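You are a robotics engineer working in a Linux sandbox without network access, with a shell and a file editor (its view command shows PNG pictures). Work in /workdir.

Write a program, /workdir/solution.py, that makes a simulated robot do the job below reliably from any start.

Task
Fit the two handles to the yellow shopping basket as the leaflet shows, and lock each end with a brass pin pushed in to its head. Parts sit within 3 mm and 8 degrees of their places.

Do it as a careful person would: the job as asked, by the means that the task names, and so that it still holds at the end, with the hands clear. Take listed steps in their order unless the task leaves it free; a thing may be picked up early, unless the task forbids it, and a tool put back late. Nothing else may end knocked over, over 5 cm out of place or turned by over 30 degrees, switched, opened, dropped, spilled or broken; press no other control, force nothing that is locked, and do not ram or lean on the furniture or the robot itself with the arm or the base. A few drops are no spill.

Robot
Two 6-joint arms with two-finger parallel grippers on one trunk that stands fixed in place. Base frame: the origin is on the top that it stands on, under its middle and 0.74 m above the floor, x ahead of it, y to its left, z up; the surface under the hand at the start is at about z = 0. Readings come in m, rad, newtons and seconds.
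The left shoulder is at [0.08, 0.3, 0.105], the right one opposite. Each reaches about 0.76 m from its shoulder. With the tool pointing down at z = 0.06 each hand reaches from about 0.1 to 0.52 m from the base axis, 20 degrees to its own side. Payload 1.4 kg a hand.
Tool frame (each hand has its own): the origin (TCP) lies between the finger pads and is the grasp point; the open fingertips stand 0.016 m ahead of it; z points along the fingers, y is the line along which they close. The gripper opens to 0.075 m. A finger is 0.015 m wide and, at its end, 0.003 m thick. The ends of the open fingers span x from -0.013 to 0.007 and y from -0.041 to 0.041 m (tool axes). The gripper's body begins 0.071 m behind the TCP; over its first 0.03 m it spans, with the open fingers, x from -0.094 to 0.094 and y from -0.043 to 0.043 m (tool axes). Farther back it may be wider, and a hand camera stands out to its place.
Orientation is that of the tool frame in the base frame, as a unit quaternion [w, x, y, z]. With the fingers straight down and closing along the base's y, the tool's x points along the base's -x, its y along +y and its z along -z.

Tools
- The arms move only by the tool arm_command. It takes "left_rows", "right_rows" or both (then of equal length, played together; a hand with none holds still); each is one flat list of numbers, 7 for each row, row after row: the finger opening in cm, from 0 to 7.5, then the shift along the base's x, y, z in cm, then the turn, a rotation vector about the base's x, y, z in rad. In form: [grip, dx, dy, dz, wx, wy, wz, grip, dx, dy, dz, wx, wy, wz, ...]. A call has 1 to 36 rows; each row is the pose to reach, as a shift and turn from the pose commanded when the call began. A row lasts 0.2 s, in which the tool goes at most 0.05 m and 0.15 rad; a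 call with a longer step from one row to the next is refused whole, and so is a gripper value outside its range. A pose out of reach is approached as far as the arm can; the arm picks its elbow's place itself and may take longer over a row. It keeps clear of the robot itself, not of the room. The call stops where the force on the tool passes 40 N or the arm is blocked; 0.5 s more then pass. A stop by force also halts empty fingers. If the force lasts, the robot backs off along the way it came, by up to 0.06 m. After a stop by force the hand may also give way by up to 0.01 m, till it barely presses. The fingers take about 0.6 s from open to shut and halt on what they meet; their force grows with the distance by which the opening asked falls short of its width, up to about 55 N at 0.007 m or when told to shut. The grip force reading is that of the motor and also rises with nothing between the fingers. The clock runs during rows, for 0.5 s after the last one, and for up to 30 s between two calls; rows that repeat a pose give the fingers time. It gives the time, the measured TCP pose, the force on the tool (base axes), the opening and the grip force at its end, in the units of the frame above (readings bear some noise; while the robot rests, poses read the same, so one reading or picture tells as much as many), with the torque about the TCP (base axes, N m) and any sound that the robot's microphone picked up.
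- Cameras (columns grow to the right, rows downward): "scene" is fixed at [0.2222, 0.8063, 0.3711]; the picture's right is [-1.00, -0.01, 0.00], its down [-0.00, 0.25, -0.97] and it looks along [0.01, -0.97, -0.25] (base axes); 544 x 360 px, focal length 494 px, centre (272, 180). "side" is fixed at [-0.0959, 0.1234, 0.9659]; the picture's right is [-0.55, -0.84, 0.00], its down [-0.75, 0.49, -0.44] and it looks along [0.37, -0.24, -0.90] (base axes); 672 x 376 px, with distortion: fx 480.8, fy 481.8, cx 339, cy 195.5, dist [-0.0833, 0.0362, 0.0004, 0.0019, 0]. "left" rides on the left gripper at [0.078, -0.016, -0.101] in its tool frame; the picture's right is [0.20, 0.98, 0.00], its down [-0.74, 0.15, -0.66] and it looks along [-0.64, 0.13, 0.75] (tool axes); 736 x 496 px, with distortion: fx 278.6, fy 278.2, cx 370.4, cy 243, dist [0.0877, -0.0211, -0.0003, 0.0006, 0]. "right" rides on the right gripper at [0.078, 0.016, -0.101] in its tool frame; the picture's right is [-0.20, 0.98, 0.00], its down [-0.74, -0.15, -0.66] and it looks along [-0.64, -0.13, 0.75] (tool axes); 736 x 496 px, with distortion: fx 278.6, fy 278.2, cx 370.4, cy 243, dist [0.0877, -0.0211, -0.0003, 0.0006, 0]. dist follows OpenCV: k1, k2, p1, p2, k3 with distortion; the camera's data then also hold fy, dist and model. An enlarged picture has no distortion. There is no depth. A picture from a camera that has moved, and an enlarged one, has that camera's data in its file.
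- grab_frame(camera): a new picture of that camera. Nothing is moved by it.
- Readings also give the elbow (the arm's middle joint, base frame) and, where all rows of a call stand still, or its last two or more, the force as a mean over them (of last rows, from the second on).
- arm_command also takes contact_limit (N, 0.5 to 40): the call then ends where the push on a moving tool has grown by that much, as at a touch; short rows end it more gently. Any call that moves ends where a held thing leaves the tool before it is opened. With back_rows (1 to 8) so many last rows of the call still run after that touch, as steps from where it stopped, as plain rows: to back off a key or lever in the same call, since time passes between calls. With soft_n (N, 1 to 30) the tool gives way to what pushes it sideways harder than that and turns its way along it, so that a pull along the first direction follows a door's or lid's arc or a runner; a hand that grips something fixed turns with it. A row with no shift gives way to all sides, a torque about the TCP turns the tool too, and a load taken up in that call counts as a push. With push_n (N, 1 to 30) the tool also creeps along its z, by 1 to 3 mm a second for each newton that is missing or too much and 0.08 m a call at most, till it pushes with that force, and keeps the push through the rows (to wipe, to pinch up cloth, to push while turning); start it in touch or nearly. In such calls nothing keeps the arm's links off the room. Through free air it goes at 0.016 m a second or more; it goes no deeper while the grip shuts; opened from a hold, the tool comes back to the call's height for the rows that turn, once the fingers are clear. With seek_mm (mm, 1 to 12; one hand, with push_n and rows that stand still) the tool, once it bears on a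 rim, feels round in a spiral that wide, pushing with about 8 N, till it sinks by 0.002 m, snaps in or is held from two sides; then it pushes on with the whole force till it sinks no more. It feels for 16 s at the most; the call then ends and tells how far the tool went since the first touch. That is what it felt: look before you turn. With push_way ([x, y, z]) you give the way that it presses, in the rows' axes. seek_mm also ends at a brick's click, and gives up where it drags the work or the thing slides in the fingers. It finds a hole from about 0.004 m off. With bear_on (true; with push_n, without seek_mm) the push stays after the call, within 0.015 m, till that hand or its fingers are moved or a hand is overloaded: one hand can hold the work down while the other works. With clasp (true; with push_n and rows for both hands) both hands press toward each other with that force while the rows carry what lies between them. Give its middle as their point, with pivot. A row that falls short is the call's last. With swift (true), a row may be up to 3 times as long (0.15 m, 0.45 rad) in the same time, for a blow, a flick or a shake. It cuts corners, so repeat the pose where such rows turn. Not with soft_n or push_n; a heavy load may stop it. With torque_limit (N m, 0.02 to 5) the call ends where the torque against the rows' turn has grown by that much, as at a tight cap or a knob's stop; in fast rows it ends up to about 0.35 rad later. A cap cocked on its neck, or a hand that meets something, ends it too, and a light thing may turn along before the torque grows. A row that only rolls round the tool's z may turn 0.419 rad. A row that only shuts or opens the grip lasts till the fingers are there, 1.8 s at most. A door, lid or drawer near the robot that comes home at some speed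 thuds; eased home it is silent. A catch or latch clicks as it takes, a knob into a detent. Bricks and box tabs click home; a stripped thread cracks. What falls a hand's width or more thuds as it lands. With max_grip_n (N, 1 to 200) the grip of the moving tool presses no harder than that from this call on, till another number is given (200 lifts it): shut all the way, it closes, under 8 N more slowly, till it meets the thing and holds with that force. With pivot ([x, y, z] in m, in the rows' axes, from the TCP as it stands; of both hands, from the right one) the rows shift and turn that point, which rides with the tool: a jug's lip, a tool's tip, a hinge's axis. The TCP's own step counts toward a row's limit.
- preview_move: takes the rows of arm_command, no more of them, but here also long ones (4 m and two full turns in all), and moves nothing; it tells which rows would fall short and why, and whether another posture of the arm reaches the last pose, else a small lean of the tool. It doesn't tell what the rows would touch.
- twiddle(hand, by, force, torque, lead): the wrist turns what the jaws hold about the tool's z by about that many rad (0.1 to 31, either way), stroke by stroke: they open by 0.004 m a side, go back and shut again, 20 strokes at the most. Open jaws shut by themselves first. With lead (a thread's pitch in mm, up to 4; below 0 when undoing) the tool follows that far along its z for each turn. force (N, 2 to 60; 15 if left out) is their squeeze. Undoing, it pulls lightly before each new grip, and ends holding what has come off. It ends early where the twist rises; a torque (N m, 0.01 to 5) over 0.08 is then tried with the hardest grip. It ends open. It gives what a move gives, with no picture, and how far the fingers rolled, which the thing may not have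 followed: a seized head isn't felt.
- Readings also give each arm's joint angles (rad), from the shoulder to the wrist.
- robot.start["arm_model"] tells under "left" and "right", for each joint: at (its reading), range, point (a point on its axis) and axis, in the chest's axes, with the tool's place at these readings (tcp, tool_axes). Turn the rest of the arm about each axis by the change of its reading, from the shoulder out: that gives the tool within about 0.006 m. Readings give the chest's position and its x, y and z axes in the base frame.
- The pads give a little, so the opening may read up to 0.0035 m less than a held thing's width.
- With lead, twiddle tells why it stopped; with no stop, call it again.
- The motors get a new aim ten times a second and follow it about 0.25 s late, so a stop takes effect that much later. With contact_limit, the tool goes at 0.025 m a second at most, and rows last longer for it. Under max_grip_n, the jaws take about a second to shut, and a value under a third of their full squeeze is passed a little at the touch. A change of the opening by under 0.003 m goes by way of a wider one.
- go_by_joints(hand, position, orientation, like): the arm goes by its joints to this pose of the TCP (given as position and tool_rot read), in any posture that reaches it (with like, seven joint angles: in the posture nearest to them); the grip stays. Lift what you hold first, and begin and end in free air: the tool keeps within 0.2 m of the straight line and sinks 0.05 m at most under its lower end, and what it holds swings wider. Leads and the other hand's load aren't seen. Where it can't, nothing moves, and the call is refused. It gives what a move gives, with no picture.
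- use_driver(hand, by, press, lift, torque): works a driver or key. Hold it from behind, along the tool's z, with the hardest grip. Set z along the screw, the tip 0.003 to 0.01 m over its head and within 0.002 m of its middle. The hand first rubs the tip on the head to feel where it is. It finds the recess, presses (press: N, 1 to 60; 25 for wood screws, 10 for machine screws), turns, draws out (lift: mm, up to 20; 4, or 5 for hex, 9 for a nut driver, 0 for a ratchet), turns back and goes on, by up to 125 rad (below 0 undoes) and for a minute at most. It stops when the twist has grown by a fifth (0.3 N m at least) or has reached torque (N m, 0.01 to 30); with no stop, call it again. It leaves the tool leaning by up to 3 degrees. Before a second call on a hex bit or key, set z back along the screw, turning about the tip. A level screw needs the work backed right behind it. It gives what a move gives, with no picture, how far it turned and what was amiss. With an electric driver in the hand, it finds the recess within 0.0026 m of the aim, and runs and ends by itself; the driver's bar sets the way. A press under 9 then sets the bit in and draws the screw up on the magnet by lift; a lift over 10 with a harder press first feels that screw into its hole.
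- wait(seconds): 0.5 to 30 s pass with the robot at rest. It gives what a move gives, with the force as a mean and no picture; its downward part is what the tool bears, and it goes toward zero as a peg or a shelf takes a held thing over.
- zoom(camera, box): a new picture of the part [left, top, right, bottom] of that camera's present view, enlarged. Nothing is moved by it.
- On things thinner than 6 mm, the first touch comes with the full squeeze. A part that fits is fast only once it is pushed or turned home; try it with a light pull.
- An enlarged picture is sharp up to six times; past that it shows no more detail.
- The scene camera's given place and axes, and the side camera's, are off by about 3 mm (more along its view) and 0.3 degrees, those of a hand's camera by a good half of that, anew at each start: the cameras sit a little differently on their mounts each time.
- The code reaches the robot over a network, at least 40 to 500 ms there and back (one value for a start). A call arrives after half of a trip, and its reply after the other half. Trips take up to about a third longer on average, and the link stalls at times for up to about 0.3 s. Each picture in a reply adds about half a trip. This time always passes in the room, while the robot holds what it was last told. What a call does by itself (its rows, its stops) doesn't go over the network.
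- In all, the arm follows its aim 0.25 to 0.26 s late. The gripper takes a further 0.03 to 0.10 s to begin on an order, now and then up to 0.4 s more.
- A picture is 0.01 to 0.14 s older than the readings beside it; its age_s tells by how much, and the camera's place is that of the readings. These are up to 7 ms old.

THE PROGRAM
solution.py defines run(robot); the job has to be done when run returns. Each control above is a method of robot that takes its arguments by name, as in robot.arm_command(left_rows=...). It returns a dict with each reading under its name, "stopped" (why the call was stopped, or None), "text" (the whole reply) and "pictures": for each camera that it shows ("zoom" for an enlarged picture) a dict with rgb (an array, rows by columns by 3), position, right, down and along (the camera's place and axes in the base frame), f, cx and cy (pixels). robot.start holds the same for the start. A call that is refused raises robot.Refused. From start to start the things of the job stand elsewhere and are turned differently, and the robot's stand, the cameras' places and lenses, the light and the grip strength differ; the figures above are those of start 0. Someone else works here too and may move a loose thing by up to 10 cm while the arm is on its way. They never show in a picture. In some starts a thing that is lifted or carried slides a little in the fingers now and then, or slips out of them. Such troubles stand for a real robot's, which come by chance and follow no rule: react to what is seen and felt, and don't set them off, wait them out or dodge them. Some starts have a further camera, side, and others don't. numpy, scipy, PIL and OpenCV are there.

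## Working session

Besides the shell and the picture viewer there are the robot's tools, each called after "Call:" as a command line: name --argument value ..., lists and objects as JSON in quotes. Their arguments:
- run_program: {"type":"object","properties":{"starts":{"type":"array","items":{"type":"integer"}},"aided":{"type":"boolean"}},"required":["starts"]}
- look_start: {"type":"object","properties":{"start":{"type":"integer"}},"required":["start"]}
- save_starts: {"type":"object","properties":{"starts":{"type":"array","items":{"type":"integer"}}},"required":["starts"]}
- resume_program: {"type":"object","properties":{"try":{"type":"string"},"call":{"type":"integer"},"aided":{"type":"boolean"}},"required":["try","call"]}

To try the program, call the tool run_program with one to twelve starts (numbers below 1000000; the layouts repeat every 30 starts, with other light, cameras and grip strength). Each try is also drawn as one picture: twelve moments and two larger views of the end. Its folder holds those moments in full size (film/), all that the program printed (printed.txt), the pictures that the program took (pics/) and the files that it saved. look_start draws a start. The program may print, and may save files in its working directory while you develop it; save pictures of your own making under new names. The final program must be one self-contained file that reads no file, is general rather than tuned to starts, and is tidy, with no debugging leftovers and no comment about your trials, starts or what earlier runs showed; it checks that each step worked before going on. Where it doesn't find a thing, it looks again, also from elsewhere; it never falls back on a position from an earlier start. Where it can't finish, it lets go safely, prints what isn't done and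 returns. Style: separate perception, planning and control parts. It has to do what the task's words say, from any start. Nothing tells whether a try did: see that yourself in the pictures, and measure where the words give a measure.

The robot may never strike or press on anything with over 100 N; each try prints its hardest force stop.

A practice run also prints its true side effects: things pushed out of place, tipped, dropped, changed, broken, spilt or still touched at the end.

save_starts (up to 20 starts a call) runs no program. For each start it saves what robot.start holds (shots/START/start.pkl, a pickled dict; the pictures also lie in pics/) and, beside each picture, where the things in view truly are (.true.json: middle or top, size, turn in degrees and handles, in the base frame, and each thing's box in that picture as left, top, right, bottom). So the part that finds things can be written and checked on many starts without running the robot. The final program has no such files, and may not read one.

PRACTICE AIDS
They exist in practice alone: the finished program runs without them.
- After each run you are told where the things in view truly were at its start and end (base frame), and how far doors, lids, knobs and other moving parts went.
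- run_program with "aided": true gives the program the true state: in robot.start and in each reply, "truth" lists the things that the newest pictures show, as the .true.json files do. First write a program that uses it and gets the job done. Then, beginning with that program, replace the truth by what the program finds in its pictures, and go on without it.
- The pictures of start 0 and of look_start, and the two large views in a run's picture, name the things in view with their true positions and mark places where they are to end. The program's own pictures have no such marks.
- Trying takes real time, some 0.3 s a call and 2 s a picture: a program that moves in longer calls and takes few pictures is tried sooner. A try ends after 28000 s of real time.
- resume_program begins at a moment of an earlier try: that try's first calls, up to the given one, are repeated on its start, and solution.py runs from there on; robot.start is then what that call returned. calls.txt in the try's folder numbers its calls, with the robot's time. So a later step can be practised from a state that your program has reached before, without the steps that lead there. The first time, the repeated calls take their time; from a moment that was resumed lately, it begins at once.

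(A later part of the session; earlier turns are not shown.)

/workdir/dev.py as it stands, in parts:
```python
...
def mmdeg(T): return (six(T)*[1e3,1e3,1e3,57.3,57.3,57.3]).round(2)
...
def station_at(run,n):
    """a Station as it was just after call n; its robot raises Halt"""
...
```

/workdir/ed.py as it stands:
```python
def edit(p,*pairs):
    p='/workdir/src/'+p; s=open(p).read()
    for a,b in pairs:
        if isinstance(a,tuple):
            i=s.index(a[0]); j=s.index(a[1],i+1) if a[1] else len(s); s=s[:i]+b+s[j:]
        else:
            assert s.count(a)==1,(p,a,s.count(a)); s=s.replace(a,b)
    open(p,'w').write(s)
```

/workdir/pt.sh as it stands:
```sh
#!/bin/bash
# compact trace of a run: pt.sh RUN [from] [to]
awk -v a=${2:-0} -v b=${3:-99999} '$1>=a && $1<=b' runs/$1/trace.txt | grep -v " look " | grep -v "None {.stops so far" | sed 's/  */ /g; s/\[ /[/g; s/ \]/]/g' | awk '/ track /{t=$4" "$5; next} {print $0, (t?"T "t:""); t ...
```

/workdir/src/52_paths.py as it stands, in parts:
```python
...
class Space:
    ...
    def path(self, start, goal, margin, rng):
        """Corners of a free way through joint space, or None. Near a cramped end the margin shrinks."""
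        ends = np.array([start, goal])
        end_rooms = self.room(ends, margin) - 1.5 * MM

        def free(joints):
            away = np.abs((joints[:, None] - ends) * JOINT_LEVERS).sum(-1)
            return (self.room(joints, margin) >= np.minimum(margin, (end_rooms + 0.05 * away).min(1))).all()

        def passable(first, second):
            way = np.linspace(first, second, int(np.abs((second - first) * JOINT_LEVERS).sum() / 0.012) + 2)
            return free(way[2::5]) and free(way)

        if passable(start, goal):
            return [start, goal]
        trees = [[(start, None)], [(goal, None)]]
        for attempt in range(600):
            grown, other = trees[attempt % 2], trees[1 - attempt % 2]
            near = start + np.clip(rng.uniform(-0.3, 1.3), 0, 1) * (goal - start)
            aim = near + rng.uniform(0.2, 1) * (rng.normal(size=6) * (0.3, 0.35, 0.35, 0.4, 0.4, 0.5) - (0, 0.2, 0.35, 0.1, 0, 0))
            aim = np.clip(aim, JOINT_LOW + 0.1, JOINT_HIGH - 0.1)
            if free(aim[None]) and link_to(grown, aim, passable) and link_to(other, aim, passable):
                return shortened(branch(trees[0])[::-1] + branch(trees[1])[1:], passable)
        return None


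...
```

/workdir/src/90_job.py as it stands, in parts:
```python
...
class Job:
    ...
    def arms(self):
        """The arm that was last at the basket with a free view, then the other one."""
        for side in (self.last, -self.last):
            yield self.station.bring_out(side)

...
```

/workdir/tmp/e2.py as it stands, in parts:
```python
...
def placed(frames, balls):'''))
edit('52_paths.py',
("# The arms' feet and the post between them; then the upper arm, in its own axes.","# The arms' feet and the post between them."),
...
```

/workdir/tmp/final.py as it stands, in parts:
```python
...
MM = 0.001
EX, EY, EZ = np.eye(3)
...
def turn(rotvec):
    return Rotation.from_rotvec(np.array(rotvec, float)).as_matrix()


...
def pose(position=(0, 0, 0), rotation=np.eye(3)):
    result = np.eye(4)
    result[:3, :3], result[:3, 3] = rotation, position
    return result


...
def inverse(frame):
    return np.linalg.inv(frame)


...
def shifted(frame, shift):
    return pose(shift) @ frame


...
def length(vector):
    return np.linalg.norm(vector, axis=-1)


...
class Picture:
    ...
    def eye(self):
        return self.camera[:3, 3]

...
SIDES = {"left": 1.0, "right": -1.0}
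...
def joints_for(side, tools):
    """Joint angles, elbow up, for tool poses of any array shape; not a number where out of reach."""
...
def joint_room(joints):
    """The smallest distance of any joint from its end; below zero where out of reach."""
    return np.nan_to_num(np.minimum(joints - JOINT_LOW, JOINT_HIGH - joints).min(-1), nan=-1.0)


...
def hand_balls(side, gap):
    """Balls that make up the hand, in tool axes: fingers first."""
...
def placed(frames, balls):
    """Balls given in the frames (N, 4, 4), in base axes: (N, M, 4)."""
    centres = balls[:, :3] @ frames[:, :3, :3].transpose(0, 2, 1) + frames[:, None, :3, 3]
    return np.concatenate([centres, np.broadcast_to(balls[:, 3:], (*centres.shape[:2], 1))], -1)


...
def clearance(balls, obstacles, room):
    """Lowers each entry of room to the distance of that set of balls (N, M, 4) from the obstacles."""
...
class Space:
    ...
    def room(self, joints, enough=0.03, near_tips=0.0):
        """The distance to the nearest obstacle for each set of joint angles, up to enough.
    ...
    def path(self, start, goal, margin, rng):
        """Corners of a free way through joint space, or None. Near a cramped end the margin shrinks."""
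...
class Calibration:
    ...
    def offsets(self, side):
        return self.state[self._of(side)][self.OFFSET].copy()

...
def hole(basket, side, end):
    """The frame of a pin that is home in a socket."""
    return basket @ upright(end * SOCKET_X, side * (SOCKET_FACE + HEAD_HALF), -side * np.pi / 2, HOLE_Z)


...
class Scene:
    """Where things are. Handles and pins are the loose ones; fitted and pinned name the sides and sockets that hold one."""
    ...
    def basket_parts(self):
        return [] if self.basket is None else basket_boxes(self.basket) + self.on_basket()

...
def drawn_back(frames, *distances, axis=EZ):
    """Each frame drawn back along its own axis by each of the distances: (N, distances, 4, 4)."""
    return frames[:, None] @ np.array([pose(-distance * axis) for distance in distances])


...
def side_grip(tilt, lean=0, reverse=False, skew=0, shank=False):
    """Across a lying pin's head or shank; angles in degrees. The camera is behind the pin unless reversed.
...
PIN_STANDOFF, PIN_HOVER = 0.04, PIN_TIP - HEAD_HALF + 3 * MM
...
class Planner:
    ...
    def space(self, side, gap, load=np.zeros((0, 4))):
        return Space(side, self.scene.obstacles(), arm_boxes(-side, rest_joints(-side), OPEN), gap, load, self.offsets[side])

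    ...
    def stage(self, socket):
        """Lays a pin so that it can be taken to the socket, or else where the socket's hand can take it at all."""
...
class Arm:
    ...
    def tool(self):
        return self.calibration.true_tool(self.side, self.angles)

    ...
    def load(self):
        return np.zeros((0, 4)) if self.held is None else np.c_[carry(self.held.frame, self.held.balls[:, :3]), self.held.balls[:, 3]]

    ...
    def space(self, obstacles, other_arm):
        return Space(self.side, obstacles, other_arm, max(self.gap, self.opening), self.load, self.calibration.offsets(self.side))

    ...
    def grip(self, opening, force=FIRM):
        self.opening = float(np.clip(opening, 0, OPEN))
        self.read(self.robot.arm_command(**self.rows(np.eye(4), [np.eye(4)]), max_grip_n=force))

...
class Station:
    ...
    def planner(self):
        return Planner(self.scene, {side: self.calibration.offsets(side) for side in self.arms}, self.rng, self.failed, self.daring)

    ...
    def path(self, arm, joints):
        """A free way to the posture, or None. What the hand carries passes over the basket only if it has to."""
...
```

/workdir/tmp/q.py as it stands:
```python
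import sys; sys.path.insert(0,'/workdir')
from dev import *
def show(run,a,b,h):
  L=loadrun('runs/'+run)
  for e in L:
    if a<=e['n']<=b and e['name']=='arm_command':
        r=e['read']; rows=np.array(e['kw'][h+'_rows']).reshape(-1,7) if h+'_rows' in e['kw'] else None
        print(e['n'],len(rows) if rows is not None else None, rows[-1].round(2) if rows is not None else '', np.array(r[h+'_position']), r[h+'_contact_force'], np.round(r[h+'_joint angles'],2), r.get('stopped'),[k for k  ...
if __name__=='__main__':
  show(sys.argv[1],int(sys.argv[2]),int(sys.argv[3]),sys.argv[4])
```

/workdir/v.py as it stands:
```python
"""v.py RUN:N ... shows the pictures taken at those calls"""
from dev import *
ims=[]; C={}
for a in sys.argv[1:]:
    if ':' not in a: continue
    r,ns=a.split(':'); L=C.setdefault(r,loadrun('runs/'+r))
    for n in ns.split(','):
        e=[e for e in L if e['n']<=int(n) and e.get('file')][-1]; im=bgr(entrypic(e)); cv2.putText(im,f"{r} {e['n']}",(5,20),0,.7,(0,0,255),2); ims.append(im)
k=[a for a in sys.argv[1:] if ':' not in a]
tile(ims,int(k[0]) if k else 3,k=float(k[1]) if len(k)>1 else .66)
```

```bash
cd /workdir; W=150 ./pt.sh 032_start70 195 690 | grep -v "^[0-9]* \(look\|spot\)" | grep -v "advance" | head -120
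```

```text
217 head 1.00 51 [-0.5 0.1 -0.2 0. -2.1 -0.5] eye [-0.0401 0.0149 0.1898] [((49, -89, 89), 93)] 
217 STEP slide_basket 1.0 room -1.0 [105. -14.4 95.9 116.4 116.4 -20.5] penalty 0.0028 0.007 
223 gap 0.0034 of 0.0035 
227 slid [-1.9 0.5 0. 0. 0. -0.5] 
227 STEP shift_pin -1.0 room -1.0 [-8.3 -2.4 13.4 3.5 149.5 13.1] penalty 0.0037 0.007 
231 pin 1.00 101 [311.3 -324.8 6.1 -0. 0.3 9.9] 
235 pin 0.92 80 [311.7 -324.7 6.2 -0. 0.4 10.1] 
242 down rise -1.2 lag 4.3 [-1.2 -0.1 -0.] [-1.1 -0.5 7.2] 
243 gap 0.0092 of 0.0108 
244 TROUBLE no free way for the right arm 
258 no basket 0.00 0 
262 no basket 0.00 0 
270 no basket 0.00 0 
278 no basket 0.00 0 
286 no basket 0.00 0 
292 no basket 0.00 0 
302 STEP insert_pin -1.0 room 0.0158 [-3.8 0. 10.6 180. -0. 0.] penalty 0.0 0.007 
305 pin 0.97 101 [72.6 73.8 11.5 0. 0.1 -76.] 
309 pin 1.00 102 [72.4 73.3 12.7 0.1 0.1 -76.2] 
317 down rise -0.8 lag 5.0 [0.7 0.3 0.] [-0.2 0.9 3.7] 
318 gap 0.0094 of 0.0108 
322 held 1.00 51 [0.1 0.1 0.6 0. 2.1 0.2] 
327 no basket 0.00 0 
328 no basket 0.00 0 
328 TROUBLE the basket is not in sight 
329 [call arm_command None {'right hand out of reach, approached as far as the arm can': "row 2 (row 2: the arm would meet the robot's body; short by 
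330 [call arm_command None {'right hand out of reach, approached as far as the arm can': "row 5 (row 5: the arm would meet the robot's body; short by 
331 [call arm_command None {'right hand out of reach, approached as far as the arm can': 'row 12 (row 12: joint 6 at its end (1 is at the shoulder); s
333 no basket 0.00 0 
338 ODD left 0.99 133 chi 56.2 [207.2 -26.9 -0.5 -0.3 -0. 108.] 
340 ODD left 0.99 131 chi 69.1 [206. -25.9 -0.8 -0.2 0. 107.9] 
343 no basket 0.00 0 
357 no basket 0.00 0 
361 no basket 0.00 0 
366 no basket 0.00 0 
372 no basket 0.00 0 
377 no basket 0.00 0 
380 STEP slide_basket 1.0 room -1.0 [105. 25.6 95.9 116.4 116.4 -20.5] penalty 0.0028 0.007 
384 gap 0.0036 of 0.0035 
388 slid [1.2 4.3 0. 0. 0. -1.2] 
388 STEP shift_pin -1.0 room -1.0 [-8.3 0. 11.2 0. 150. 0.] penalty 0.0033 0.007 
390 [call arm_command None {'heard': 'thud'}] 
392 pin 0.98 97 [315. -325.8 6.7 -0. 0. 9.4] 
396 pin 0.85 74 [314.8 -326. 6.5 -0.2 0.5 9.4] 
403 down rise -1.6 lag 4.3 [-2. -0.2 0.] [-0.8 -0.4 8.2] 
404 gap 0.0096 of 0.0108 
405 TROUBLE no free way for the right arm 
430 no basket 0.00 0 
436 no basket 0.00 0 
441 no basket 0.00 0 
444 no basket 0.00 0 
452 no basket 0.00 0 
456 no basket 0.00 0 
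461 no basket 0.00 0 
464 STEP insert_pin -1.0 room 0.0074 [-8. 0. 11.3 0. 152. 0.] penalty 0.0045 0.007 
467 pin 0.98 96 [317. -325.8 7.6 -0. 0. 25.2] 
471 pin 0.88 82 [316.5 -325.7 7.5 0. -0. 25.1] 
478 down rise -2.0 lag 4.0 [-2.1 -0.5 0.1] [-0.5 -0.5 4.9] 
479 gap 0.0093 of 0.0108 
483 held 0.90 19 [0.3 -0.9 0.8 -0. -3.7 -0.3] 
489 ODD right 1.00 94 chi 308.5 [233. -22.2 0.5 0.6 -0.1 111.8] 
491 ODD right 1.00 94 chi 308.7 [233. -22. 0.6 0.6 -0.1 111.9] 
491 line up [-21.3 -4.2 -2.5] [((51, -88, 89), 93), ((-46, -130, 86), 93)] 
495 ODD right 1.00 96 chi 337.2 [252.6 -13.2 1.6 0.7 -0.4 110.5] 
497 ODD right 1.00 96 chi 338.4 [252.6 -13.2 1.6 0.7 -0.4 110.5] 
497 line up [-22.5 -4.5 -1.6] [((49, -88, 89), 93), ((-47, -131, 87), 93)] 
501 ODD right 0.99 102 chi 261.0 [271.1 -7.9 1.3 0.5 -0.2 108.3] 
503 ODD right 0.99 102 chi 253.3 [271.4 -7. 1.7 0.5 -0.4 108.3] 
503 line up [-21.5 -3.9 0.4] [((49, -89, 89), 93), ((-46, -129, 89), 94)] 
505 ODD right 1.00 99 chi 343.1 [290.5 -1.3 1.2 0.4 -0.2 106.2] 
507 ODD right 1.00 99 chi 344.7 [290.5 -1.3 1.1 0.4 -0.2 106.2] 
507 line up [-22.2 -4.7 -0.7] [((50, -90, 89), 93), ((-46, -131, 88), 93)] 
513 no basket 0.00 0 
514 no basket 0.00 0 
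514 TROUBLE the basket is not in sight 
532 no basket 0.00 0 
537 ODD left 0.98 315 chi 146.5 [313. 4.9 -0.3 0.1 0.2 104.7] 
539 ODD left 0.98 315 chi 147.2 [313.4 5.3 -0.9 0.1 0. 104.7] 
543 no basket 0.00 0 
549 no basket 0.00 0 
557 no basket 0.00 0 
565 no basket 0.00 0 
569 no basket 0.00 0 
575 STEP insert_pin -1.0 room 0.0077 [-8. 0. 11.3 0. 152. 0.] penalty 0.0045 0.007 
578 pin 0.98 96 [318.6 -326.1 8.1 -0. 0. 45.3] 
583 pin 0.87 79 [318.4 -325.8 7.3 0. -0. 45.3] 
591 down rise -2.0 lag 4.4 [-2.8 -0.7 0.] [1.1 -0.7 6.5] 
598 down rise -1.9 lag 4.9 [0.2 0.3 0.2] [-1. -0.3 5.] 
599 gap 0.0097 of 0.0108 
602 [call arm_command stopped in row 21 (right hand): the held thing left the tool; the commanded pose is now the measured one {'heard': 'thud', 'stop
602 TROUBLE the right arm was stopped: stopped in row 21 (right hand): the held thing left the tool; the commanded pose is now the measured one 
612 no basket 0.00 0 
621 no basket 0.00 0 
623 no basket 0.00 0 
629 no basket 0.00 0 
636 no basket 0.00 0 
643 no basket 0.00 0 
648 no basket 0.00 0 
655 STEP insert_pin 1.0 room 0.0181 [-3.8 0. 10.6 180. -0. 0.] penalty 0.003 0.007 
658 pin 1.00 104 [121.8 115.2 5. -0. -0. -113.] 
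661 pin 1.00 102 [121.2 115.3 5.4 -0.1 -0.1 -113.] 
667 down rise -0.7 lag 4.7 [0.4 0.5 0.1] [1.1 -0.1 5.3] 
668 gap 0.0096 of 0.0108 
673 held 0.45 24 [6.8 1.3 -0.3 -0. 1.3 0.3] 
673 TROUBLE the pin does not show between the fingers 
```

```bash
cd /workdir; python v.py 032_start70:324,327,483,485,489,497,513,672,673 3 0.66; W=150 ./pt.sh 032_start70 322 332;  W=150 ./pt.sh 032_start70 483 492; sed -n 80,120p dev.py
```

```text
322 held 1.00 51 [0.1 0.1 0.6 0. 2.1 0.2] 
327 no basket 0.00 0 
328 no basket 0.00 0 
328 TROUBLE the basket is not in sight 
329 [call arm_command None {'right hand out of reach, approached as far as the arm can': "row 2 (row 2: the arm would meet the robot's body; short by 
330 [call arm_command None {'right hand out of reach, approached as far as the arm can': "row 5 (row 5: the arm would meet the robot's body; short by 
331 [call arm_command None {'right hand out of reach, approached as far as the arm can': 'row 12 (row 12: joint 6 at its end (1 is at the shoulder); s
483 held 0.90 19 [0.3 -0.9 0.8 -0. -3.7 -0.3] 
489 ODD right 1.00 94 chi 308.5 [233. -22.2 0.5 0.6 -0.1 111.8] 
491 ODD right 1.00 94 chi 308.7 [233. -22. 0.6 0.6 -0.1 111.9] 
491 line up [-21.3 -4.2 -2.5] [((51, -88, 89), 93), ((-46, -130, 86), 93)] 
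            return call
    r=R(); pics={}
    for h in SIDES:
        f=sorted(glob.glob(f'{run}/pics/*_{h}.png'))[0]; pics[h]=dict(json.load(open(f[:-4]+'.json')),rgb=cv2.imread(f)[:,:,::-1].copy())
    first={}
    for h in SIDES:
        g=next(a for a in L if a['name']=='grab_frame' and a['kw']['camera']==h); first.update({k:v for k,v in g['read'].items() if k.startswith(h)})
        pics[h]=dict(json.load(open(g['file'])),rgb=pics[h]['rgb'])
    r.__dict__['start']=dict(first,pictures=pics); S=Station(r)
    k=x if 'scene' in x else dict(pickle.load(open(run+'/scenes.pkl','rb'))[-1]); d=dict(k['scene']); d['others']=[Box(*b) for b in d['others']]
    S.scene=Scene(**d); S.scene.basket=x['basket']
    for a in S.arms.values():
        a.read(e['read']); a.opening=a.gap
        if a.name in x['held']: a.held=Held(x['held'][a.name],x.get('balls',{}).get(a.name,PIN_BALLS),a.tool,0.04*EZ)
    S.calibration.state=k['cal'] if 'cal' in k else k['state']
    return S
```

View /workdir/tmp/a.png

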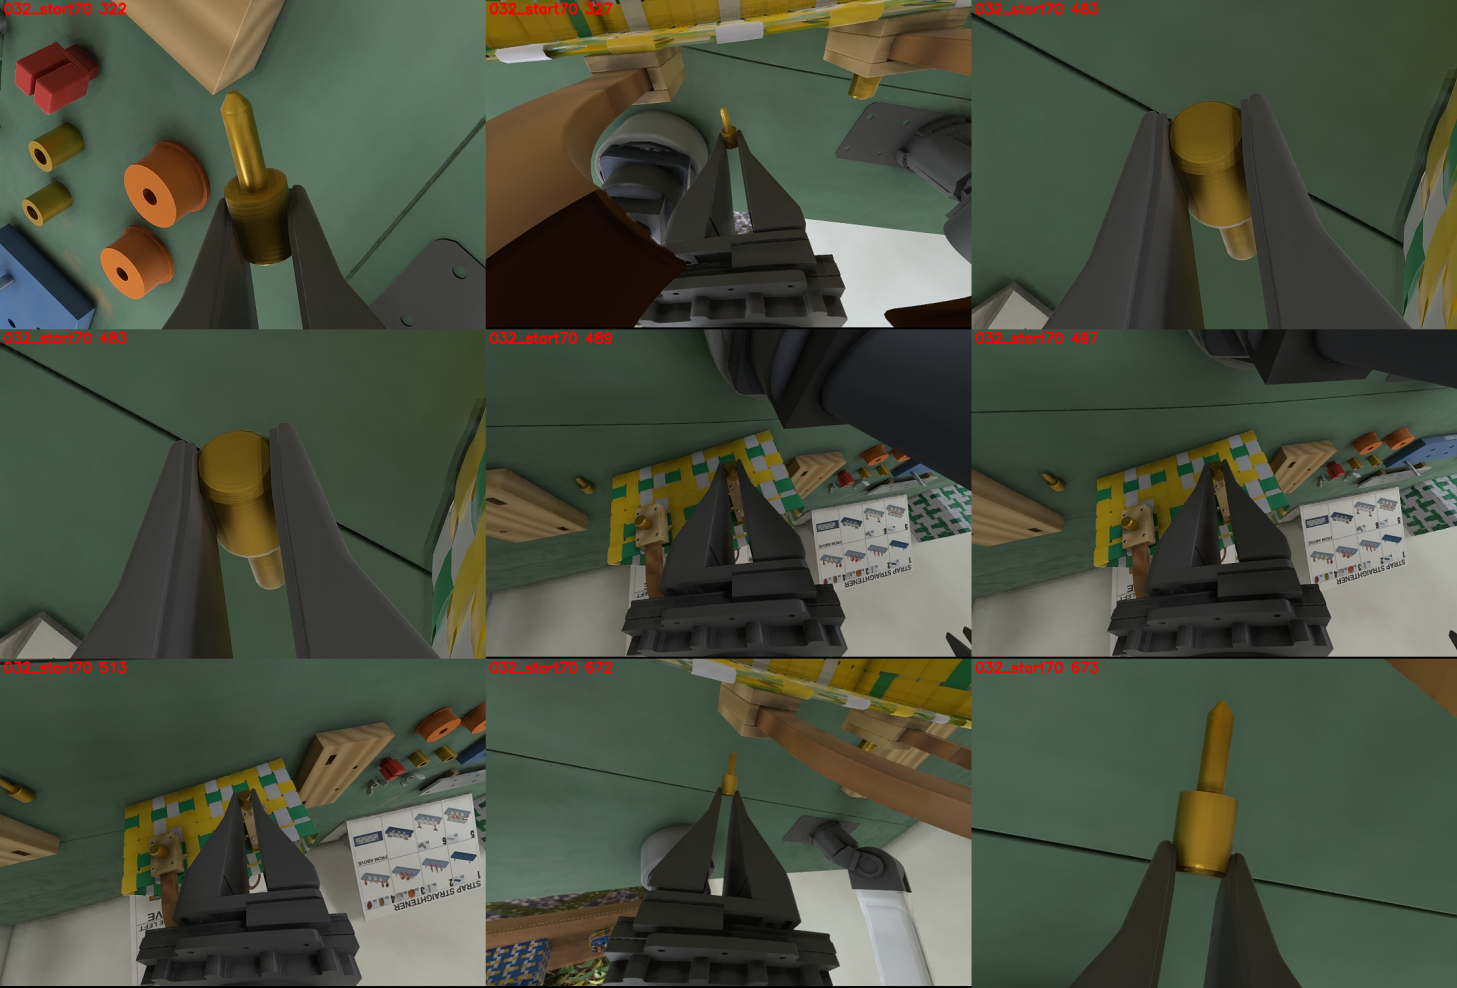

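```bash
cd /workdir; cat src/20_models.py | sed -n 1,70p; cat > tmp/c.py <<'E'
import sys; sys.path.insert(0,'/workdir')
from scenes import *
sc=Scene(np.eye(4),others=[],fitted=[-1,1])
def real(side,grip,lean,socket=(1,1),outs=(2*MM,PIN_HOVER,PIN_STANDOFF)):
    home=hole(sc.basket,*socket)@pose(rotation=turn(np.radians(lean)*EX))
    tools=drawn_back(home[None],*outs,axis=EX)[0]@grip.shut
    hand=hand_balls(side,grip.width+MM); far=hand[length(hand[:,[0,2]])>.045]
    return clearance(placed(tools,far),sc.basket_parts(),np.full(len(tools),.03)).min()*1e3
leans=[-36,-28,-20,-10,0,10,20,28,36]
print('lean',leans)
for t,r in((0,1),(-12,1),(13,1),(17,1),(24,0),(28,0),(33,0),(38,0),(43,0)):
    g=side_grip(t,0,bool(r))
    for side in(1,-1): print(t,r,side,[round(real(side,g,l)) for l in leans],[round(real(side,g,l,outs=np.arange(0,.041,.004))) for l in leans])
for run,n in(('032_start70',326),('032_start70',487)):
    S=station_at('runs/'+run,n); a=S.arms[-1]; b=S.scene.basket
    print(n,mmdeg(inverse(hole(b,-1,-1))@a.tool@a.held.frame),mmdeg(inverse(hole(b,1,-1))@a.tool@a.held.frame),mmdeg(inverse(hole(b,1,1))@a.tool@a.held.frame), np.degrees(a.joints).round())
    hand=hand_balls(-1,a.gap); print([round(clearance(placed(a.tool[None],hand),[x],np.full(1,.03))[0]*1e3) for x in S.scene.basket_parts()])
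E
python tmp/c.py; python tmp/q.py 032_start70 323 331 right;  python tmp/q.py 032_start70 484 494 right
```

```text
# =============================================================================
# The parts and the gripper
# =============================================================================

YELLOW, WHITE, GREEN, TABLE = range(4)
COLOURS = np.array([(190, 158, 14), (170, 170, 168), (18, 120, 62), (95, 128, 95)], float)

# Basket: origin under its middle, x along the long walls, sockets on the walls at +y and -y.
PITCH, STRAP = 17.5 * MM, 15 * MM
BASKET_HALF = np.array([6 * PITCH, 4 * PITCH])
BASKET_HEIGHT, WEAVE_FOOT = 110 * MM, 2 * MM
SOCKET_X, SOCKET_HALF_WIDTH = 50 * MM, 12.25 * MM
SOCKET_BACK, SLOT_Y, SOCKET_FACE = 72 * MM, 80.5 * MM, 89.5 * MM
SOCKET_FOOT, HOLE_Z, SOCKET_TOP = 68 * MM, 88.5 * MM, 106.5 * MM
LEG_WIDTH, HANDLE_THICKNESS, ARCH_Z, HANDLE_HEIGHT = 14 * MM, 7 * MM, 62 * MM, 119 * MM
SEATED_Z, STORED_Z = 73.5 * MM, 5 * MM
HEAD_RADIUS, HEAD_HALF, SHANK_RADIUS, PIN_TIP = 5.4 * MM, 6.9 * MM, 2.45 * MM, 23.5 * MM
HOLDER_SIZE, HOLDER_OFFSET = np.array([144, 90, 24]) * MM, 25 * MM
LEAFLET_HALF, LEAFLET_SLOPE, LEAFLET_LEAN = 0.21, 0.3, 0.47


def socket_boxes():
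    """Low and high corners of the four sockets."""
    for x, side in itertools.product((-SOCKET_X, SOCKET_X), (-1, 1)):
        ys = sorted((side * SOCKET_BACK, side * SOCKET_FACE))
        yield (np.array([x - SOCKET_HALF_WIDTH, ys[0], SOCKET_FOOT]), np.array([x + SOCKET_HALF_WIDTH, ys[1], SOCKET_TOP]))


def weave_cells():
    """Each crossing of straps: middle, normal, the upper strap's direction and colour, the lower one's colour."""
    stripes = [(YELLOW, YELLOW, WHITE, WHITE), (WHITE, WHITE, YELLOW, YELLOW)]
    rows = (YELLOW, GREEN, YELLOW, YELLOW, GREEN, GREEN)
    for i, j in itertools.product(range(12), range(8)):
        middle = np.array([(i - 5.5) * PITCH, (j - 3.5) * PITCH, WEAVE_FOOT + 0.5 * MM])
        across, along = stripes[0][i % 4], stripes[1][j % 4]
        yield (middle, EZ, EY, across, along) if (i + j) % 2 else (middle, EZ, EX, along, across)
    for axis, side, outer in itertools.product((0, 1), (-1, 1), (True, False)):
        run, out, count = (EX, EY)[axis], side * (EY, EX)[axis], (12, 8)[axis]
        normal = out if outer else -out
        for i, k in itertools.product(range(count), range(6)):
            rim = k == 5
            middle = ((i - (count - 1) / 2) * PITCH * run + BASKET_HALF[1 - axis] * out
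                      + ((k + 0.5) * PITCH + WEAVE_FOOT) * EZ + (1.7 if rim else 0.7) * MM * normal)
            upright_on_top = (i % 2 == 0) == (side > 0) if rim else ((i + k) % 2 == 0) == outer
            if upright_on_top:
                yield middle, normal, EZ, stripes[axis][i % 4], rows[k]
            else:
                yield middle, normal, run, rows[k], rows[k] if rim else stripes[axis][i % 4]


# Gripper, in tool axes: convex pieces of one finger, with y counted from its pad.
FINGER_PIECES = [MM * np.array(piece) for piece in (
    [(5.5, 0, 16), (-5, 0, 16), (5.5, 3, 16), (-5, 3, 16), (5.5, 0, -6), (-27, 0, -6), (5.5, 6, -6), (-27, 6, -6)],
    [(5.5, 0, -6), (-27, 0, -6), (5.5, 6, -6), (-27, 6, -6), (5.5, 0, -62), (5.5, 26, -62), (5.5, 25, -46),
     (-52, 0, -29), (-52, 17, -29), (-52, 0, -62), (-52, 26, -62)],
    [(-52, 0, -29), (-52, 17, -29), (-52, 0, -62), (-52, 26, -62), (-94, 0, -46), (-94, 26, -46), (-94, 0, -71),
     (-94, 26, -71)])]
PALM = MM * np.array(list(itertools.product((-94, 8), (-45, 45), (-61, -92))))
CARRIAGE = MM * np.array(list(itertools.product((-94, 8), (0, 27), (-61, -72))))


def gripper_pieces(gap):
    fingers = [(piece + gap / 2 * EY) * (1, side, 1) for piece in [*FINGER_PIECES, CARRIAGE] for side in (-1, 1)]
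    return [*fingers, PALM]

lean [-36, -28, -20, -10, 0, 10, 20, 28, 36]
0 1 1 [13, 10, 10, 10, 10, 10, 6, -3, -7] [12, 8, 8, 8, 8, 8, 6, -3, -7]
0 1 -1 [13, 10, 10, 10, 10, 7, -3, -7, -9] [12, 8, 8, 8, 8, 7, -3, -7, -10]
-12 1 1 [26, 26, 26, 26, 26, 24, 14, 5, 0] [24, 24, 24, 24, 24, 23, 14, 5, 0]
-12 1 -1 [26, 26, 26, 26, 20, 9, 1, -4, -6] [24, 24, 24, 24, 20, 9, 1, -4, -6]
13 1 1 [3, -1, -2, -3, -2, -2, -3, -8, -9] [3, -3, -3, -3, -3, -3, -2, -9, -10]
13 1 -1 [3, -1, -2, -3, -2, -2, -8, -8, -9] [3, -3, -3, -3, -3, -3, -8, -9, -10]
17 1 1 [2, -2, -1, -1, -3, -3, -3, -7, -8] [2, -3, -3, -3, -3, -3, -4, -9, -10]
17 1 -1 [2, -2, -1, -1, -3, -3, -5, -7, -8] [2, -3, -3, -3, -3, -3, -7, -10, -10]
24 0 1 [12, 5, 1, 0, -2, -3, -1, -3, -6] [11, 3, -3, -3, -3, -3, -3, -5, -7]
24 0 -1 [12, 5, 1, 0, -2, -3, -1, -3, -6] [11, 3, -3, -3, -3, -3, -3, -5, -7]
28 0 1 [13, 6, 1, -3, -3, -3, -2, -3, -4] [13, 5, -3, -2, -3, -3, -3, -3, -4]
28 0 -1 [13, 6, 1, -3, -3, -3, -2, -3, -4] [13, 5, -3, -2, -3, -3, -3, -3, -4]
33 0 1 [15, 7, -2, -2, -2, -2, -2, -2, -2] [15, 7, -2, -3, -3, -3, -3, -3, -3]
33 0 -1 [15, 7, -2, -2, -2, -2, -2, -2, -2] [15, 7, -2, -3, -3, -3, -3, -3, -3]
38 0 1 [16, 8, 1, 0, -2, -3, -3, -3, -1] [16, 8, -1, -2, -2, -2, -3, -3, -3]
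38 0 -1 [16, 8, 1, 0, -2, -3, -3, -3, -1] [16, 8, -1, -2, -2, -2, -3, -3, -3]
43 0 1 [18, 11, 6, 0, 0, -1, -1, -2, -2] [18, 10, 4, -2, -1, -3, -3, -3, -3]
43 0 -1 [18, 11, 6, 0, 0, -1, -1, -2, -2] [18, 10, 4, -2, -1, -3, -3, -3, -3]
326 [ 229.5   -69.56  -21.67   -0.94    2.55 -174.27] [-36.7   69.56 -21.67  -1.68  -0.62   5.73] [-36.7  -30.44 -21.67  -1.68  -0.62   5.73] [ 99.  -9. 125.  65.  -3. 106.]
[30, 30, 30, 30, 30, 30, 30, 30, 30, 26, 7, -7, 7, 23, 30, 30, 30, 30, 30, 30, 30, 30, 30, 30, 30]
487 [ 234.84  -97.32   -2.47    0.8   -14.58 -179.38] [-42.04  97.32  -2.47   9.3    0.51   0.04] [-42.04  -2.68  -2.47   9.3    0.51   0.04] [ 93. -16. 125.  54. -19. -69.]
[30, 30, 30, 30, 30, 30, 30, 30, 26, 15, -3, 2, 2, 10, 30, 30, 30, 30, 30, 30, 30, 30, 30, 30, 30]
323 20 [  0.    -5.95 -15.14  -4.52  -0.54   0.28   1.13] [ 0.1033 -0.0062  0.1367] [16.4, 0.7, 14.8] [ 1.65 -0.27  0.    2.11  0.95  1.71 -1.74] None []
324 1 [0. 0. 0. 0. 0. 0. 0.] [ 0.1038 -0.0078  0.1366] [14.2, 0.6, 12.8] [ 1.66 -0.26  0.    2.1   0.96  1.72 -1.74] None []
326 10 [ 0.   -0.89 -3.8  -4.17 -0.27  0.06  0.15] [ 0.0886 -0.0769  0.0767] [-2.3, -4.9, 16.3] [ 1.69 -0.15  0.    2.17  1.22  1.66 -1.92] None []
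329 3 [ 0.   -1.79 -0.52  0.04  0.   -0.01  0.  ] [ 0.0867 -0.0776  0.0765] [2.7, -1.2, 14.9] [ 1.7  -0.15  0.    2.17  1.22  1.66 -1.92] None ['right hand out of reach, approached as far as the arm can']
330 36 [ 0.    3.32 23.41 13.5   0.74  0.26 -1.33] [ 0.066  -0.0317  0.0996] [0.4, -5.2, -3.1] [ 1.7  -0.1   0.    2.03  1.18  1.57 -1.85] None ['right hand out of reach, approached as far as the arm can']
331 36 [  0.    25.19 -18.71  21.7    0.49  -0.63  -1.74] [0.161  0.0389 0.2694] [-0.4, 0.6, 0.2] [ 1.68 -0.04  0.    1.6   1.28  2.29 -2.05] None ['right hand out of reach, approached as far as the arm can']
484 36 [  0.   -21.99  23.09  21.73   1.25   0.17  -0.52] [0.0329 0.0347 0.336 ] [-0.1, 0.6, 1.6] [ 1.6  -0.42  0.    1.71  0.82  1.73  1.31] None []
485 12 [  0.     4.55  -9.81 -24.4   -0.85  -0.31   0.  ] [ 0.0783 -0.0601  0.0949] [0.7, 0.1, -1.0] [ 1.59 -0.26  0.    2.17  1.01  1.94  1.13] None []
486 1 [0. 0. 0. 0. 0. 0. 0.] [ 0.0782 -0.0605  0.0947] [0.5, 0.2, 0.9] [ 1.59 -0.26  0.    2.17  1.01  1.94  1.13] None []
488 4 [ 0.    1.71  0.95  0.16  0.01  0.   -0.  ] [ 0.0943 -0.0549  0.0932] [-1.6, -1.3, -1.7] [ 1.52 -0.24  0.    2.16  0.98  1.93  1.06] None []
492 2 [ 0.    1.73  1.1   0.25  0.02  0.01 -0.02] [ 0.1121 -0.0434  0.0968] [-0.1, -1.7, -0.9] [ 1.44 -0.21  0.    2.13  0.94  1.9   1.  ] None []
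493 1 [ 0.   -0.09 -0.14 -0.21  0.   -0.    0.  ] [ 0.1119 -0.0435  0.0959] [0.0, 0.6, 0.7] [ 1.44 -0.21  0.    2.13  0.94  1.9   1.  ] None []
494 1 [ 0.   -0.07 -0.19 -0.17  0.   -0.    0.  ] [ 0.1113 -0.0457  0.0933] [0.2, 0.7, 1.2] [ 1.44 -0.22  0.    2.15  0.93  1.9   1.  ] None []
```

```bash
cd /workdir; cat > tmp/m.py <<'E'
import sys; sys.path.insert(0,'/workdir')
from dev import *
out=[]
for run in sorted(glob.glob('runs/032_*')+glob.glob('runs/029_*')):
    L=pickle.load(open(run+'/dump.pkl','rb'))
    for p,e in zip(L,L[1:]):
        if e['name']!='arm_command': continue
        for h in SIDES:
            if h+'_rows' in e['kw']:
                rows=np.array(e['kw'][h+'_rows']).reshape(-1,7)
                if len(rows)<3 or e['read'].get('stopped') or any('reach' in k for k in e['read']): continue
                miss=np.array(e['read'][h+'_position'])-p['read'][h+'_position']-rows[-1,1:4]/100
                out.append((length(miss)*1e3,run[5:],e['n'],h,len(rows),(miss*1e3).round(),e['read'][h+'_contact_force'],p['read'][h+'_contact_force']))
m=np.array([o[0] for o in out]); print(len(m),np.percentile(m,[50,90,99]))
for o in sorted(out,key=lambda o:-o[0]):
    if o[0]>7 and (length(np.array(o[7]))<3.0 or length(np.array(o[6]))>3): print('%.0f'%o[0],*o[1:])
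E
python tmp/m.py | head -60; cat > tmp/p.py <<'E'
import sys; sys.path.insert(0,'/workdir')
from dev import *
import time
for run,n0,n1 in(('032_start70',227,244),('032_start70',388,405)):
    S0=station_at('runs/'+run,n0); S=station_at('runs/'+run,n1); a=S.arms[-1]; sp=S.space(a)
    print(S0.scene.pinned,S0.scene.fitted,'offsets',np.degrees(S.calibration.offsets(-1)).round(1),'start',np.degrees(a.joints).round(),sp.room(a.joints),joint_room(a.joints-sp.offsets))
    for seed in range(4):
        S0.rng=np.random.default_rng(seed); P=S0.planner(); p=P.stage((1,1))
        if not p: print('none'); continue
        tool=shifted(p.goal@p.grip.laid,.04*EZ); j=joints_for(-1,tool); t=time.time()
        print(p.side,mmdeg(p.grip.shut),mmdeg(p.goal),np.degrees(j).round(),sp.room(j),S.path(a,j) is not None,'%.1fs'%(time.time()-t))
E
python tmp/p.py; W=150 ./pt.sh 032_start80 310 340
```

```text
3900 [ 2.0592  4.1871 10.1207]
67 032_start70 323 right 20 [29. 43. 43.] [16.4, 0.7, 14.8] [0.7, 0.2, 1.0]
37 032_start70 326 right 10 [ -6. -31. -18.] [-2.3, -4.9, 16.3] [14.2, 0.6, 12.8]
22 029_start40 372 left 21 [ -0. -11.  18.] [-0.4, 2.0, 6.9] [-0.1, 1.1, -0.8]
15 029_start44 476 left 3 [ 0. -7. 13.] [0.0, -1.9, 2.8] [0.4, 2.9, 0.1]
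14 032_start63 281 right 5 [ -0.  -5. -13.] [1.3, 2.4, 1.6] [0.5, 2.7, 5.1]
14 029_start44 483 left 9 [  2.   3. -13.] [0.1, 0.2, -1.1] [-0.5, 1.5, 2.2]
13 032_start83 321 right 6 [  0.  -1. -13.] [1.1, 1.2, -0.7] [-1.3, -0.8, 0.4]
13 032_start83 553 left 3 [ 4. -5. 11.] [-3.0, 2.5, 10.0] [0.3, -1.0, 1.6]
13 029_start30 335 right 6 [ -2.  -3. -12.] [-0.3, -1.9, -0.7] [-0.9, -0.5, 2.5]
13 029_start33 406 left 8 [  0.   1. -13.] [-0.1, 1.5, -0.6] [1.2, 0.6, 0.9]
13 032_start70 685 left 6 [  0.   0. -13.] [-0.8, 1.2, -2.2] [0.0, -0.2, 0.9]
12 029_start33 231 right 3 [-2. -2. 12.] [0.2, 3.4, 6.9] [0.5, 1.8, -0.3]
12 029_start47 478 right 6 [ -1.  -5. -11.] [-3.5, -4.5, -1.6] [0.1, 0.4, 3.0]
12 029_start41 934 right 9 [  0.  -1. -12.] [0.7, 0.0, -0.1] [-0.2, -1.4, 2.0]
12 029_start30 195 right 9 [ -0.  -1. -12.] [-3.1, -4.8, -1.3] [-0.9, -1.4, 5.4]
11 032_start79 184 right 9 [ -1.   1. -11.] [-3.5, -0.4, -1.1] [1.2, 0.7, 3.5]
11 029_start51 456 left 7 [ 0. -7. -9.] [0.8, -1.1, -0.4] [-0.9, 0.9, 0.4]
11 032_start81 246 left 9 [  0.  -1. -11.] [-0.1, 0.1, -0.7] [0.7, 0.6, 2.3]
11 029_start30 354 right 9 [ -2.  -2. -11.] [-0.4, 0.0, -0.9] [-0.2, -0.4, 2.5]
11 029_start47 376 right 9 [ -1.  -3. -10.] [1.8, 2.9, -1.1] [0.2, 0.1, 2.4]
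10 029_start51 236 left 9 [ -1.   1. -10.] [0.2, -0.8, 0.1] [1.0, -0.9, 2.5]
10 032_start71 322 left 8 [ -3.   0. -10.] [-0.9, 0.8, -1.1] [-0.2, -0.4, 1.6]
10 032_start77 372 right 9 [  1.  -2. -10.] [-1.7, -5.0, -1.9] [1.2, 0.6, 2.3]
10 032_start63 422 right 8 [-5. -2. -9.] [0.1, 0.0, -0.5] [-0.5, -0.5, -0.3]
10 032_start83 651 right 9 [-1. -3. -9.] [-0.1, -0.2, -0.9] [0.4, 0.1, 2.8]
10 032_start77 461 right 8 [ -1.  -1. -10.] [0.0, 1.2, -0.7] [-0.9, -0.1, 1.4]
10 029_start44 496 left 6 [-6.  1. -8.] [-0.1, 0.9, -1.0] [0.0, -0.1, 2.2]
10 029_start41 547 left 8 [-3.  1. -9.] [-1.5, 0.6, -1.4] [-0.3, -0.4, 1.8]
10 029_start47 309 right 6 [-2. -3. -9.] [-0.5, -2.9, -0.5] [-0.1, -0.1, 0.5]
10 029_start33 627 left 6 [-1.  2. -9.] [1.6, -4.3, -0.1] [0.0, -0.5, 2.0]
10 032_start71 216 right 9 [-4. -1. -9.] [-0.3, 1.0, -2.9] [0.1, 0.4, 6.9]
9 029_start51 564 left 9 [-2.  3. -9.] [-2.3, 4.1, -1.2] [-0.4, -0.9, 2.0]
9 032_start82 404 right 6 [ 1. -6. -7.] [-0.5, 0.0, -0.7] [0.0, -0.1, 2.9]
9 032_start82 248 right 6 [ 1. -3. -9.] [-0.1, -0.3, 0.4] [-0.4, 0.4, 0.6]
9 029_start44 261 right 6 [-2. -2. -9.] [0.0, -0.2, -0.2] [-0.4, -0.5, 1.6]
9 029_start51 439 left 3 [2. 2. 9.] [-0.8, -2.2, 9.2] [1.1, -0.8, 0.7]
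9 029_start41 560 left 5 [-2.  3. -8.] [-0.4, -1.0, -0.6] [-0.6, 0.3, 2.8]
9 029_start44 248 right 9 [-2. -1. -8.] [-0.2, 0.4, -1.7] [-0.1, 0.9, 1.8]
9 029_start47 503 left 9 [-1.  1. -9.] [-0.6, 0.2, -0.6] [0.2, 0.1, 2.4]
9 029_start42 288 right 5 [-3. -2. -8.] [0.3, -0.6, -1.3] [-0.1, -1.0, 0.0]
9 029_start36 329 right 6 [ 1.  3. -8.] [-0.8, -0.5, 0.2] [0.0, -0.7, 1.0]
9 032_start72 313 right 9 [-1.  1. -9.] [-2.0, 0.2, -1.8] [0.9, -0.1, 2.4]
9 032_start71 354 left 9 [ 1. -0. -9.] [-0.6, -0.3, -0.9] [-0.7, -0.1, 2.6]
9 032_start78 367 left 9 [ 1.  3. -8.] [0.3, 0.1, -0.6] [0.0, 0.5, 1.5]
8 029_start30 322 right 8 [-2. -2. -8.] [-1.7, -1.5, -2.3] [0.0, -0.1, 0.6]
8 032_start72 293 right 6 [-2.  1. -8.] [-1.4, 0.8, -0.2] [0.2, -0.1, 2.0]
8 032_start70 285 right 7 [-7.  3. -4.] [-0.1, 0.8, -1.6] [0.5, 1.9, 1.1]
8 032_start70 319 right 9 [ 0. -1. -8.] [-0.6, -0.6, 0.0] [0.2, 1.4, 1.5]
8 029_start36 248 left 6 [-4.  1. -7.] [0.4, -0.5, -1.3] [-0.5, 0.7, 0.9]
8 029_start41 195 right 8 [-3.  0. -7.] [-0.1, 0.8, -1.5] [0.3, 0.2, 2.7]
8 029_start41 714 right 9 [ 1.  1. -8.] [-2.2, -0.6, -1.6] [0.7, -0.6, 2.5]
8 029_start41 847 left 8 [-3.  3. -7.] [1.1, 0.0, -1.9] [0.3, 0.5, 1.6]
8 029_start49 396 left 6 [-0.  1. -8.] [0.3, 0.3, -0.9] [0.2, 0.4, 2.8]
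8 032_start72 234 right 9 [ 0. -1. -8.] [0.3, -5.0, -1.7] [-0.6, 1.3, 1.6]
8 029_start41 725 right 6 [-4.  1. -6.] [-0.2, -0.2, -2.0] [0.3, 0.0, 2.9]
8 029_start41 196 right 28 [ 2. -2.  7.] [-0.5, -0.6, 0.2] [-0.1, 0.8, -1.5]
7 029_start44 515 left 8 [-2.  0. -7.] [-1.0, -0.1, -0.7] [-0.1, 0.3, 1.3]
7 029_start42 306 right 8 [-3. -1. -7.] [-1.0, -0.1, -2.1] [0.3, -0.4, 2.0]
7 029_start40 405 left 5 [-1. -1. -7.] [-0.4, 0.3, -1.0] [-0.9, 0.3, 0.6]
[(1, -1)] [1, -1] offsets [ 1.5 -0.6  0.1 -4.2  1.4 -4. ] start [-18. -18. 133.  42.  22.  20.] 0.023119421098934327 0.7269510370112364
-1.0 [   8.3     3.02   11.23  122.06 -122.06   10.68] [410.75  31.14   5.4    0.     0.    61.  ] [ 52.  49.  53.  77. -10.  99.] 0.0244017018004841 False 9.4s
-1.0 [ -8.28  -2.37  13.43   3.51 149.52  13.08] [418.28  49.62   5.4    0.     0.    73.54] [38. 41. 65. 53. 24. 29.] 0.03 False 8.1s
-1.0 [   8.3     3.02   11.23  122.06 -122.06   10.68] [409.31  14.42   5.4    0.     0.    64.31] [ 51.  43.  63.  71. -10. 103.] 0.015662588076548894 False 8.7s
-1.0 [ -8.28  -2.37  13.43   3.51 149.52  13.08] [386.27  28.03   5.4    0.     0.    84.57] [38. 36. 74. 55. 28. 40.] 0.03 False 7.6s
[(1, -1)] [1, -1] offsets [ 1.5 -0.7  0.1 -4.4  1.7 -4. ] start [-13. -19. 134.  41.  18.  33.] 0.02127672680565241 0.7138913831200147
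-1.0 [ -8.28   0.    11.21   0.   150.01   0.  ] [399.25  28.78   5.4    0.     0.    82.68] [40. 31. 83. 44. 20. 39.] 0.016816826014309005 False 6.3s
-1.0 [ -8.28   0.    11.21   0.   150.01   0.  ] [360.69  47.85   5.4    0.     0.   104.17] [43. 32. 79. 53. 26. 57.] 0.023042212050526263 False 7.4s
-1.0 [   8.3     3.02   11.23  122.06 -122.06   10.68] [ 385.9    88.8     5.4    -0.     -0.   -162.67] [  43.   45.   60.   71.    9. -116.] 0.025935831665269027 False 7.9s
-1.0 [ -8.28   0.    11.21   0.   150.01   0.  ] [345.44  41.82   5.4    0.     0.   123.63] [43. 36. 73. 66. 30. 79.] 0.009893322306169546 False 6.9s
312 line up [0.6 -0.9 0.3] [((-51, -106, 89), 91), ((-50, 90, 89), 93), ((50, 89, 89), 93)] 
315 advance 15.1 [-15.4 0.3 -0. -0.2 -0.6 -0.3] gave 0.1 [0.9 -2.1 0.8] [((-51, -103, 88), 91), ((-50, 90, 89), 93), ((50, 89, 89), 93)] 
318 advance 10.9 [-10.4 -0.2 0.2 -0.3 -0.6 -0.2] gave 1.0 [-0.2 -2.2 0.2] [((-49, -99, 89), 91), ((-51, 88, 89), 93), ((49, 89, 89), 93)] 
321 advance 5.9 [-6.2 0.2 -0.3 -0.4 -0.5 -0.1] gave -0.2 [0.2 -4.6 1.9] [((-50, -95, 89), 91), ((-51, 88, 89), 93), ((49, 89, 89), 93)] 
324 advance 1.7 [-2.1 0. -0.2 -0.4 -0.5 0.1] gave -0.0 [-0.7 -0.8 0.5] [((-50, -91, 89), 91), ((-50, 88, 89), 93), ((49, 89, 89), 93)] 
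327 advance -1.0 [-0.4 -0.2 -0.6 -0.5 -0.5 0.3] gave 0.4 [0.7 -3.8 0.3] [((-50, -89, 89), 91), ((-50, 88, 89), 93), ((49, 89, 89), 93)] 
332 head 0.90 46 [-0.5 -0.4 -0.1 -0. -2.4 1.3] eye [-0.0364 0.0708 0.1951] [((-50, -89, 89), 92), ((-50, 88, 89), 93), ((49, 89, 89), 93)] 
332 STEP slide_basket -1.0 room -1.0 [-105. 5.6 95.9 116.4 116.4 -20.5] penalty 0.0008 0.007 
334 TROUBLE no free way for the right arm 
337 spot 0.00 0 [0. 0. 0. 0. 0. 0.] 
338 spot 0.00 0 [0. 0. 0. 0. 0. 0.] 
339 spot 0.43 37 [269.2 425.8 5.8 0. -0. 51.4] 
```

```bash
cd /workdir; cat > tmp/e.py <<'E'
import sys; sys.path.insert(0,'/workdir')
from ed import edit
edit('52_paths.py',
("""        for attempt in range(600):
            grown, other = trees[attempt % 2], trees[1 - attempt % 2]
            near = start + np.clip(rng.uniform(-0.3, 1.3), 0, 1) * (goal - start)
            aim = near + rng.uniform(0.2, 1) * (rng.normal(size=6) * (0.3, 0.35, 0.35, 0.4, 0.4, 0.5) - (0, 0.2, 0.35, 0.1, 0, 0))
""","""        for attempt in range(900):
            if attempt % 3 and attempt > 40:
                grown, other = sorted(trees, key=len)
                near, spread = grown[rng.integers(len(grown) // 2, len(grown))][0], rng.uniform(0.05, 0.5)
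            else:
                grown, other = trees[attempt % 2], trees[1 - attempt % 2]
                near, spread = start + np.clip(rng.uniform(-0.3, 1.3), 0, 1) * (goal - start), rng.uniform(0.2, 1)
            aim = near + spread * (rng.normal(size=6) * (0.3, 0.35, 0.35, 0.4, 0.4, 0.5) - (0, 0.2, 0.35, 0.1, 0, 0))
"""))
E
python tmp/e.py; python tmp/p.py; python v.py 032_start70:220,226 032_start80:331,334 2 0.7
```

```text
[(1, -1)] [1, -1] offsets [ 1.5 -0.6  0.1 -4.2  1.4 -4. ] start [-18. -18. 133.  42.  22.  20.] 0.023119421098934327 0.7269510370112364
-1.0 [   8.3     3.02   11.23  122.06 -122.06   10.68] [410.75  31.14   5.4    0.     0.    61.  ] [ 52.  49.  53.  77. -10.  99.] 0.0244017018004841 False 22.0s
-1.0 [ -8.28  -2.37  13.43   3.51 149.52  13.08] [418.28  49.62   5.4    0.     0.    73.54] [38. 41. 65. 53. 24. 29.] 0.03 False 20.1s
-1.0 [   8.3     3.02   11.23  122.06 -122.06   10.68] [409.31  14.42   5.4    0.     0.    64.31] [ 51.  43.  63.  71. -10. 103.] 0.015662588076548894 False 22.0s
-1.0 [ -8.28  -2.37  13.43   3.51 149.52  13.08] [386.27  28.03   5.4    0.     0.    84.57] [38. 36. 74. 55. 28. 40.] 0.03 False 21.3s
[(1, -1)] [1, -1] offsets [ 1.5 -0.7  0.1 -4.4  1.7 -4. ] start [-13. -19. 134.  41.  18.  33.] 0.02127672680565241 0.7138913831200147
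-1.0 [ -8.28   0.    11.21   0.   150.01   0.  ] [399.25  28.78   5.4    0.     0.    82.68] [40. 31. 83. 44. 20. 39.] 0.016816826014309005 False 19.5s
-1.0 [ -8.28   0.    11.21   0.   150.01   0.  ] [360.69  47.85   5.4    0.     0.   104.17] [43. 32. 79. 53. 26. 57.] 0.023042212050526263 False 20.5s
-1.0 [   8.3     3.02   11.23  122.06 -122.06   10.68] [ 385.9    88.8     5.4    -0.     -0.   -162.67] [  43.   45.   60.   71.    9. -116.] 0.025935831665269027 False 23.3s
-1.0 [ -8.28   0.    11.21   0.   150.01   0.  ] [345.44  41.82   5.4    0.     0.   123.63] [43. 36. 73. 66. 30. 79.] 0.009893322306169546 False 22.2s
```

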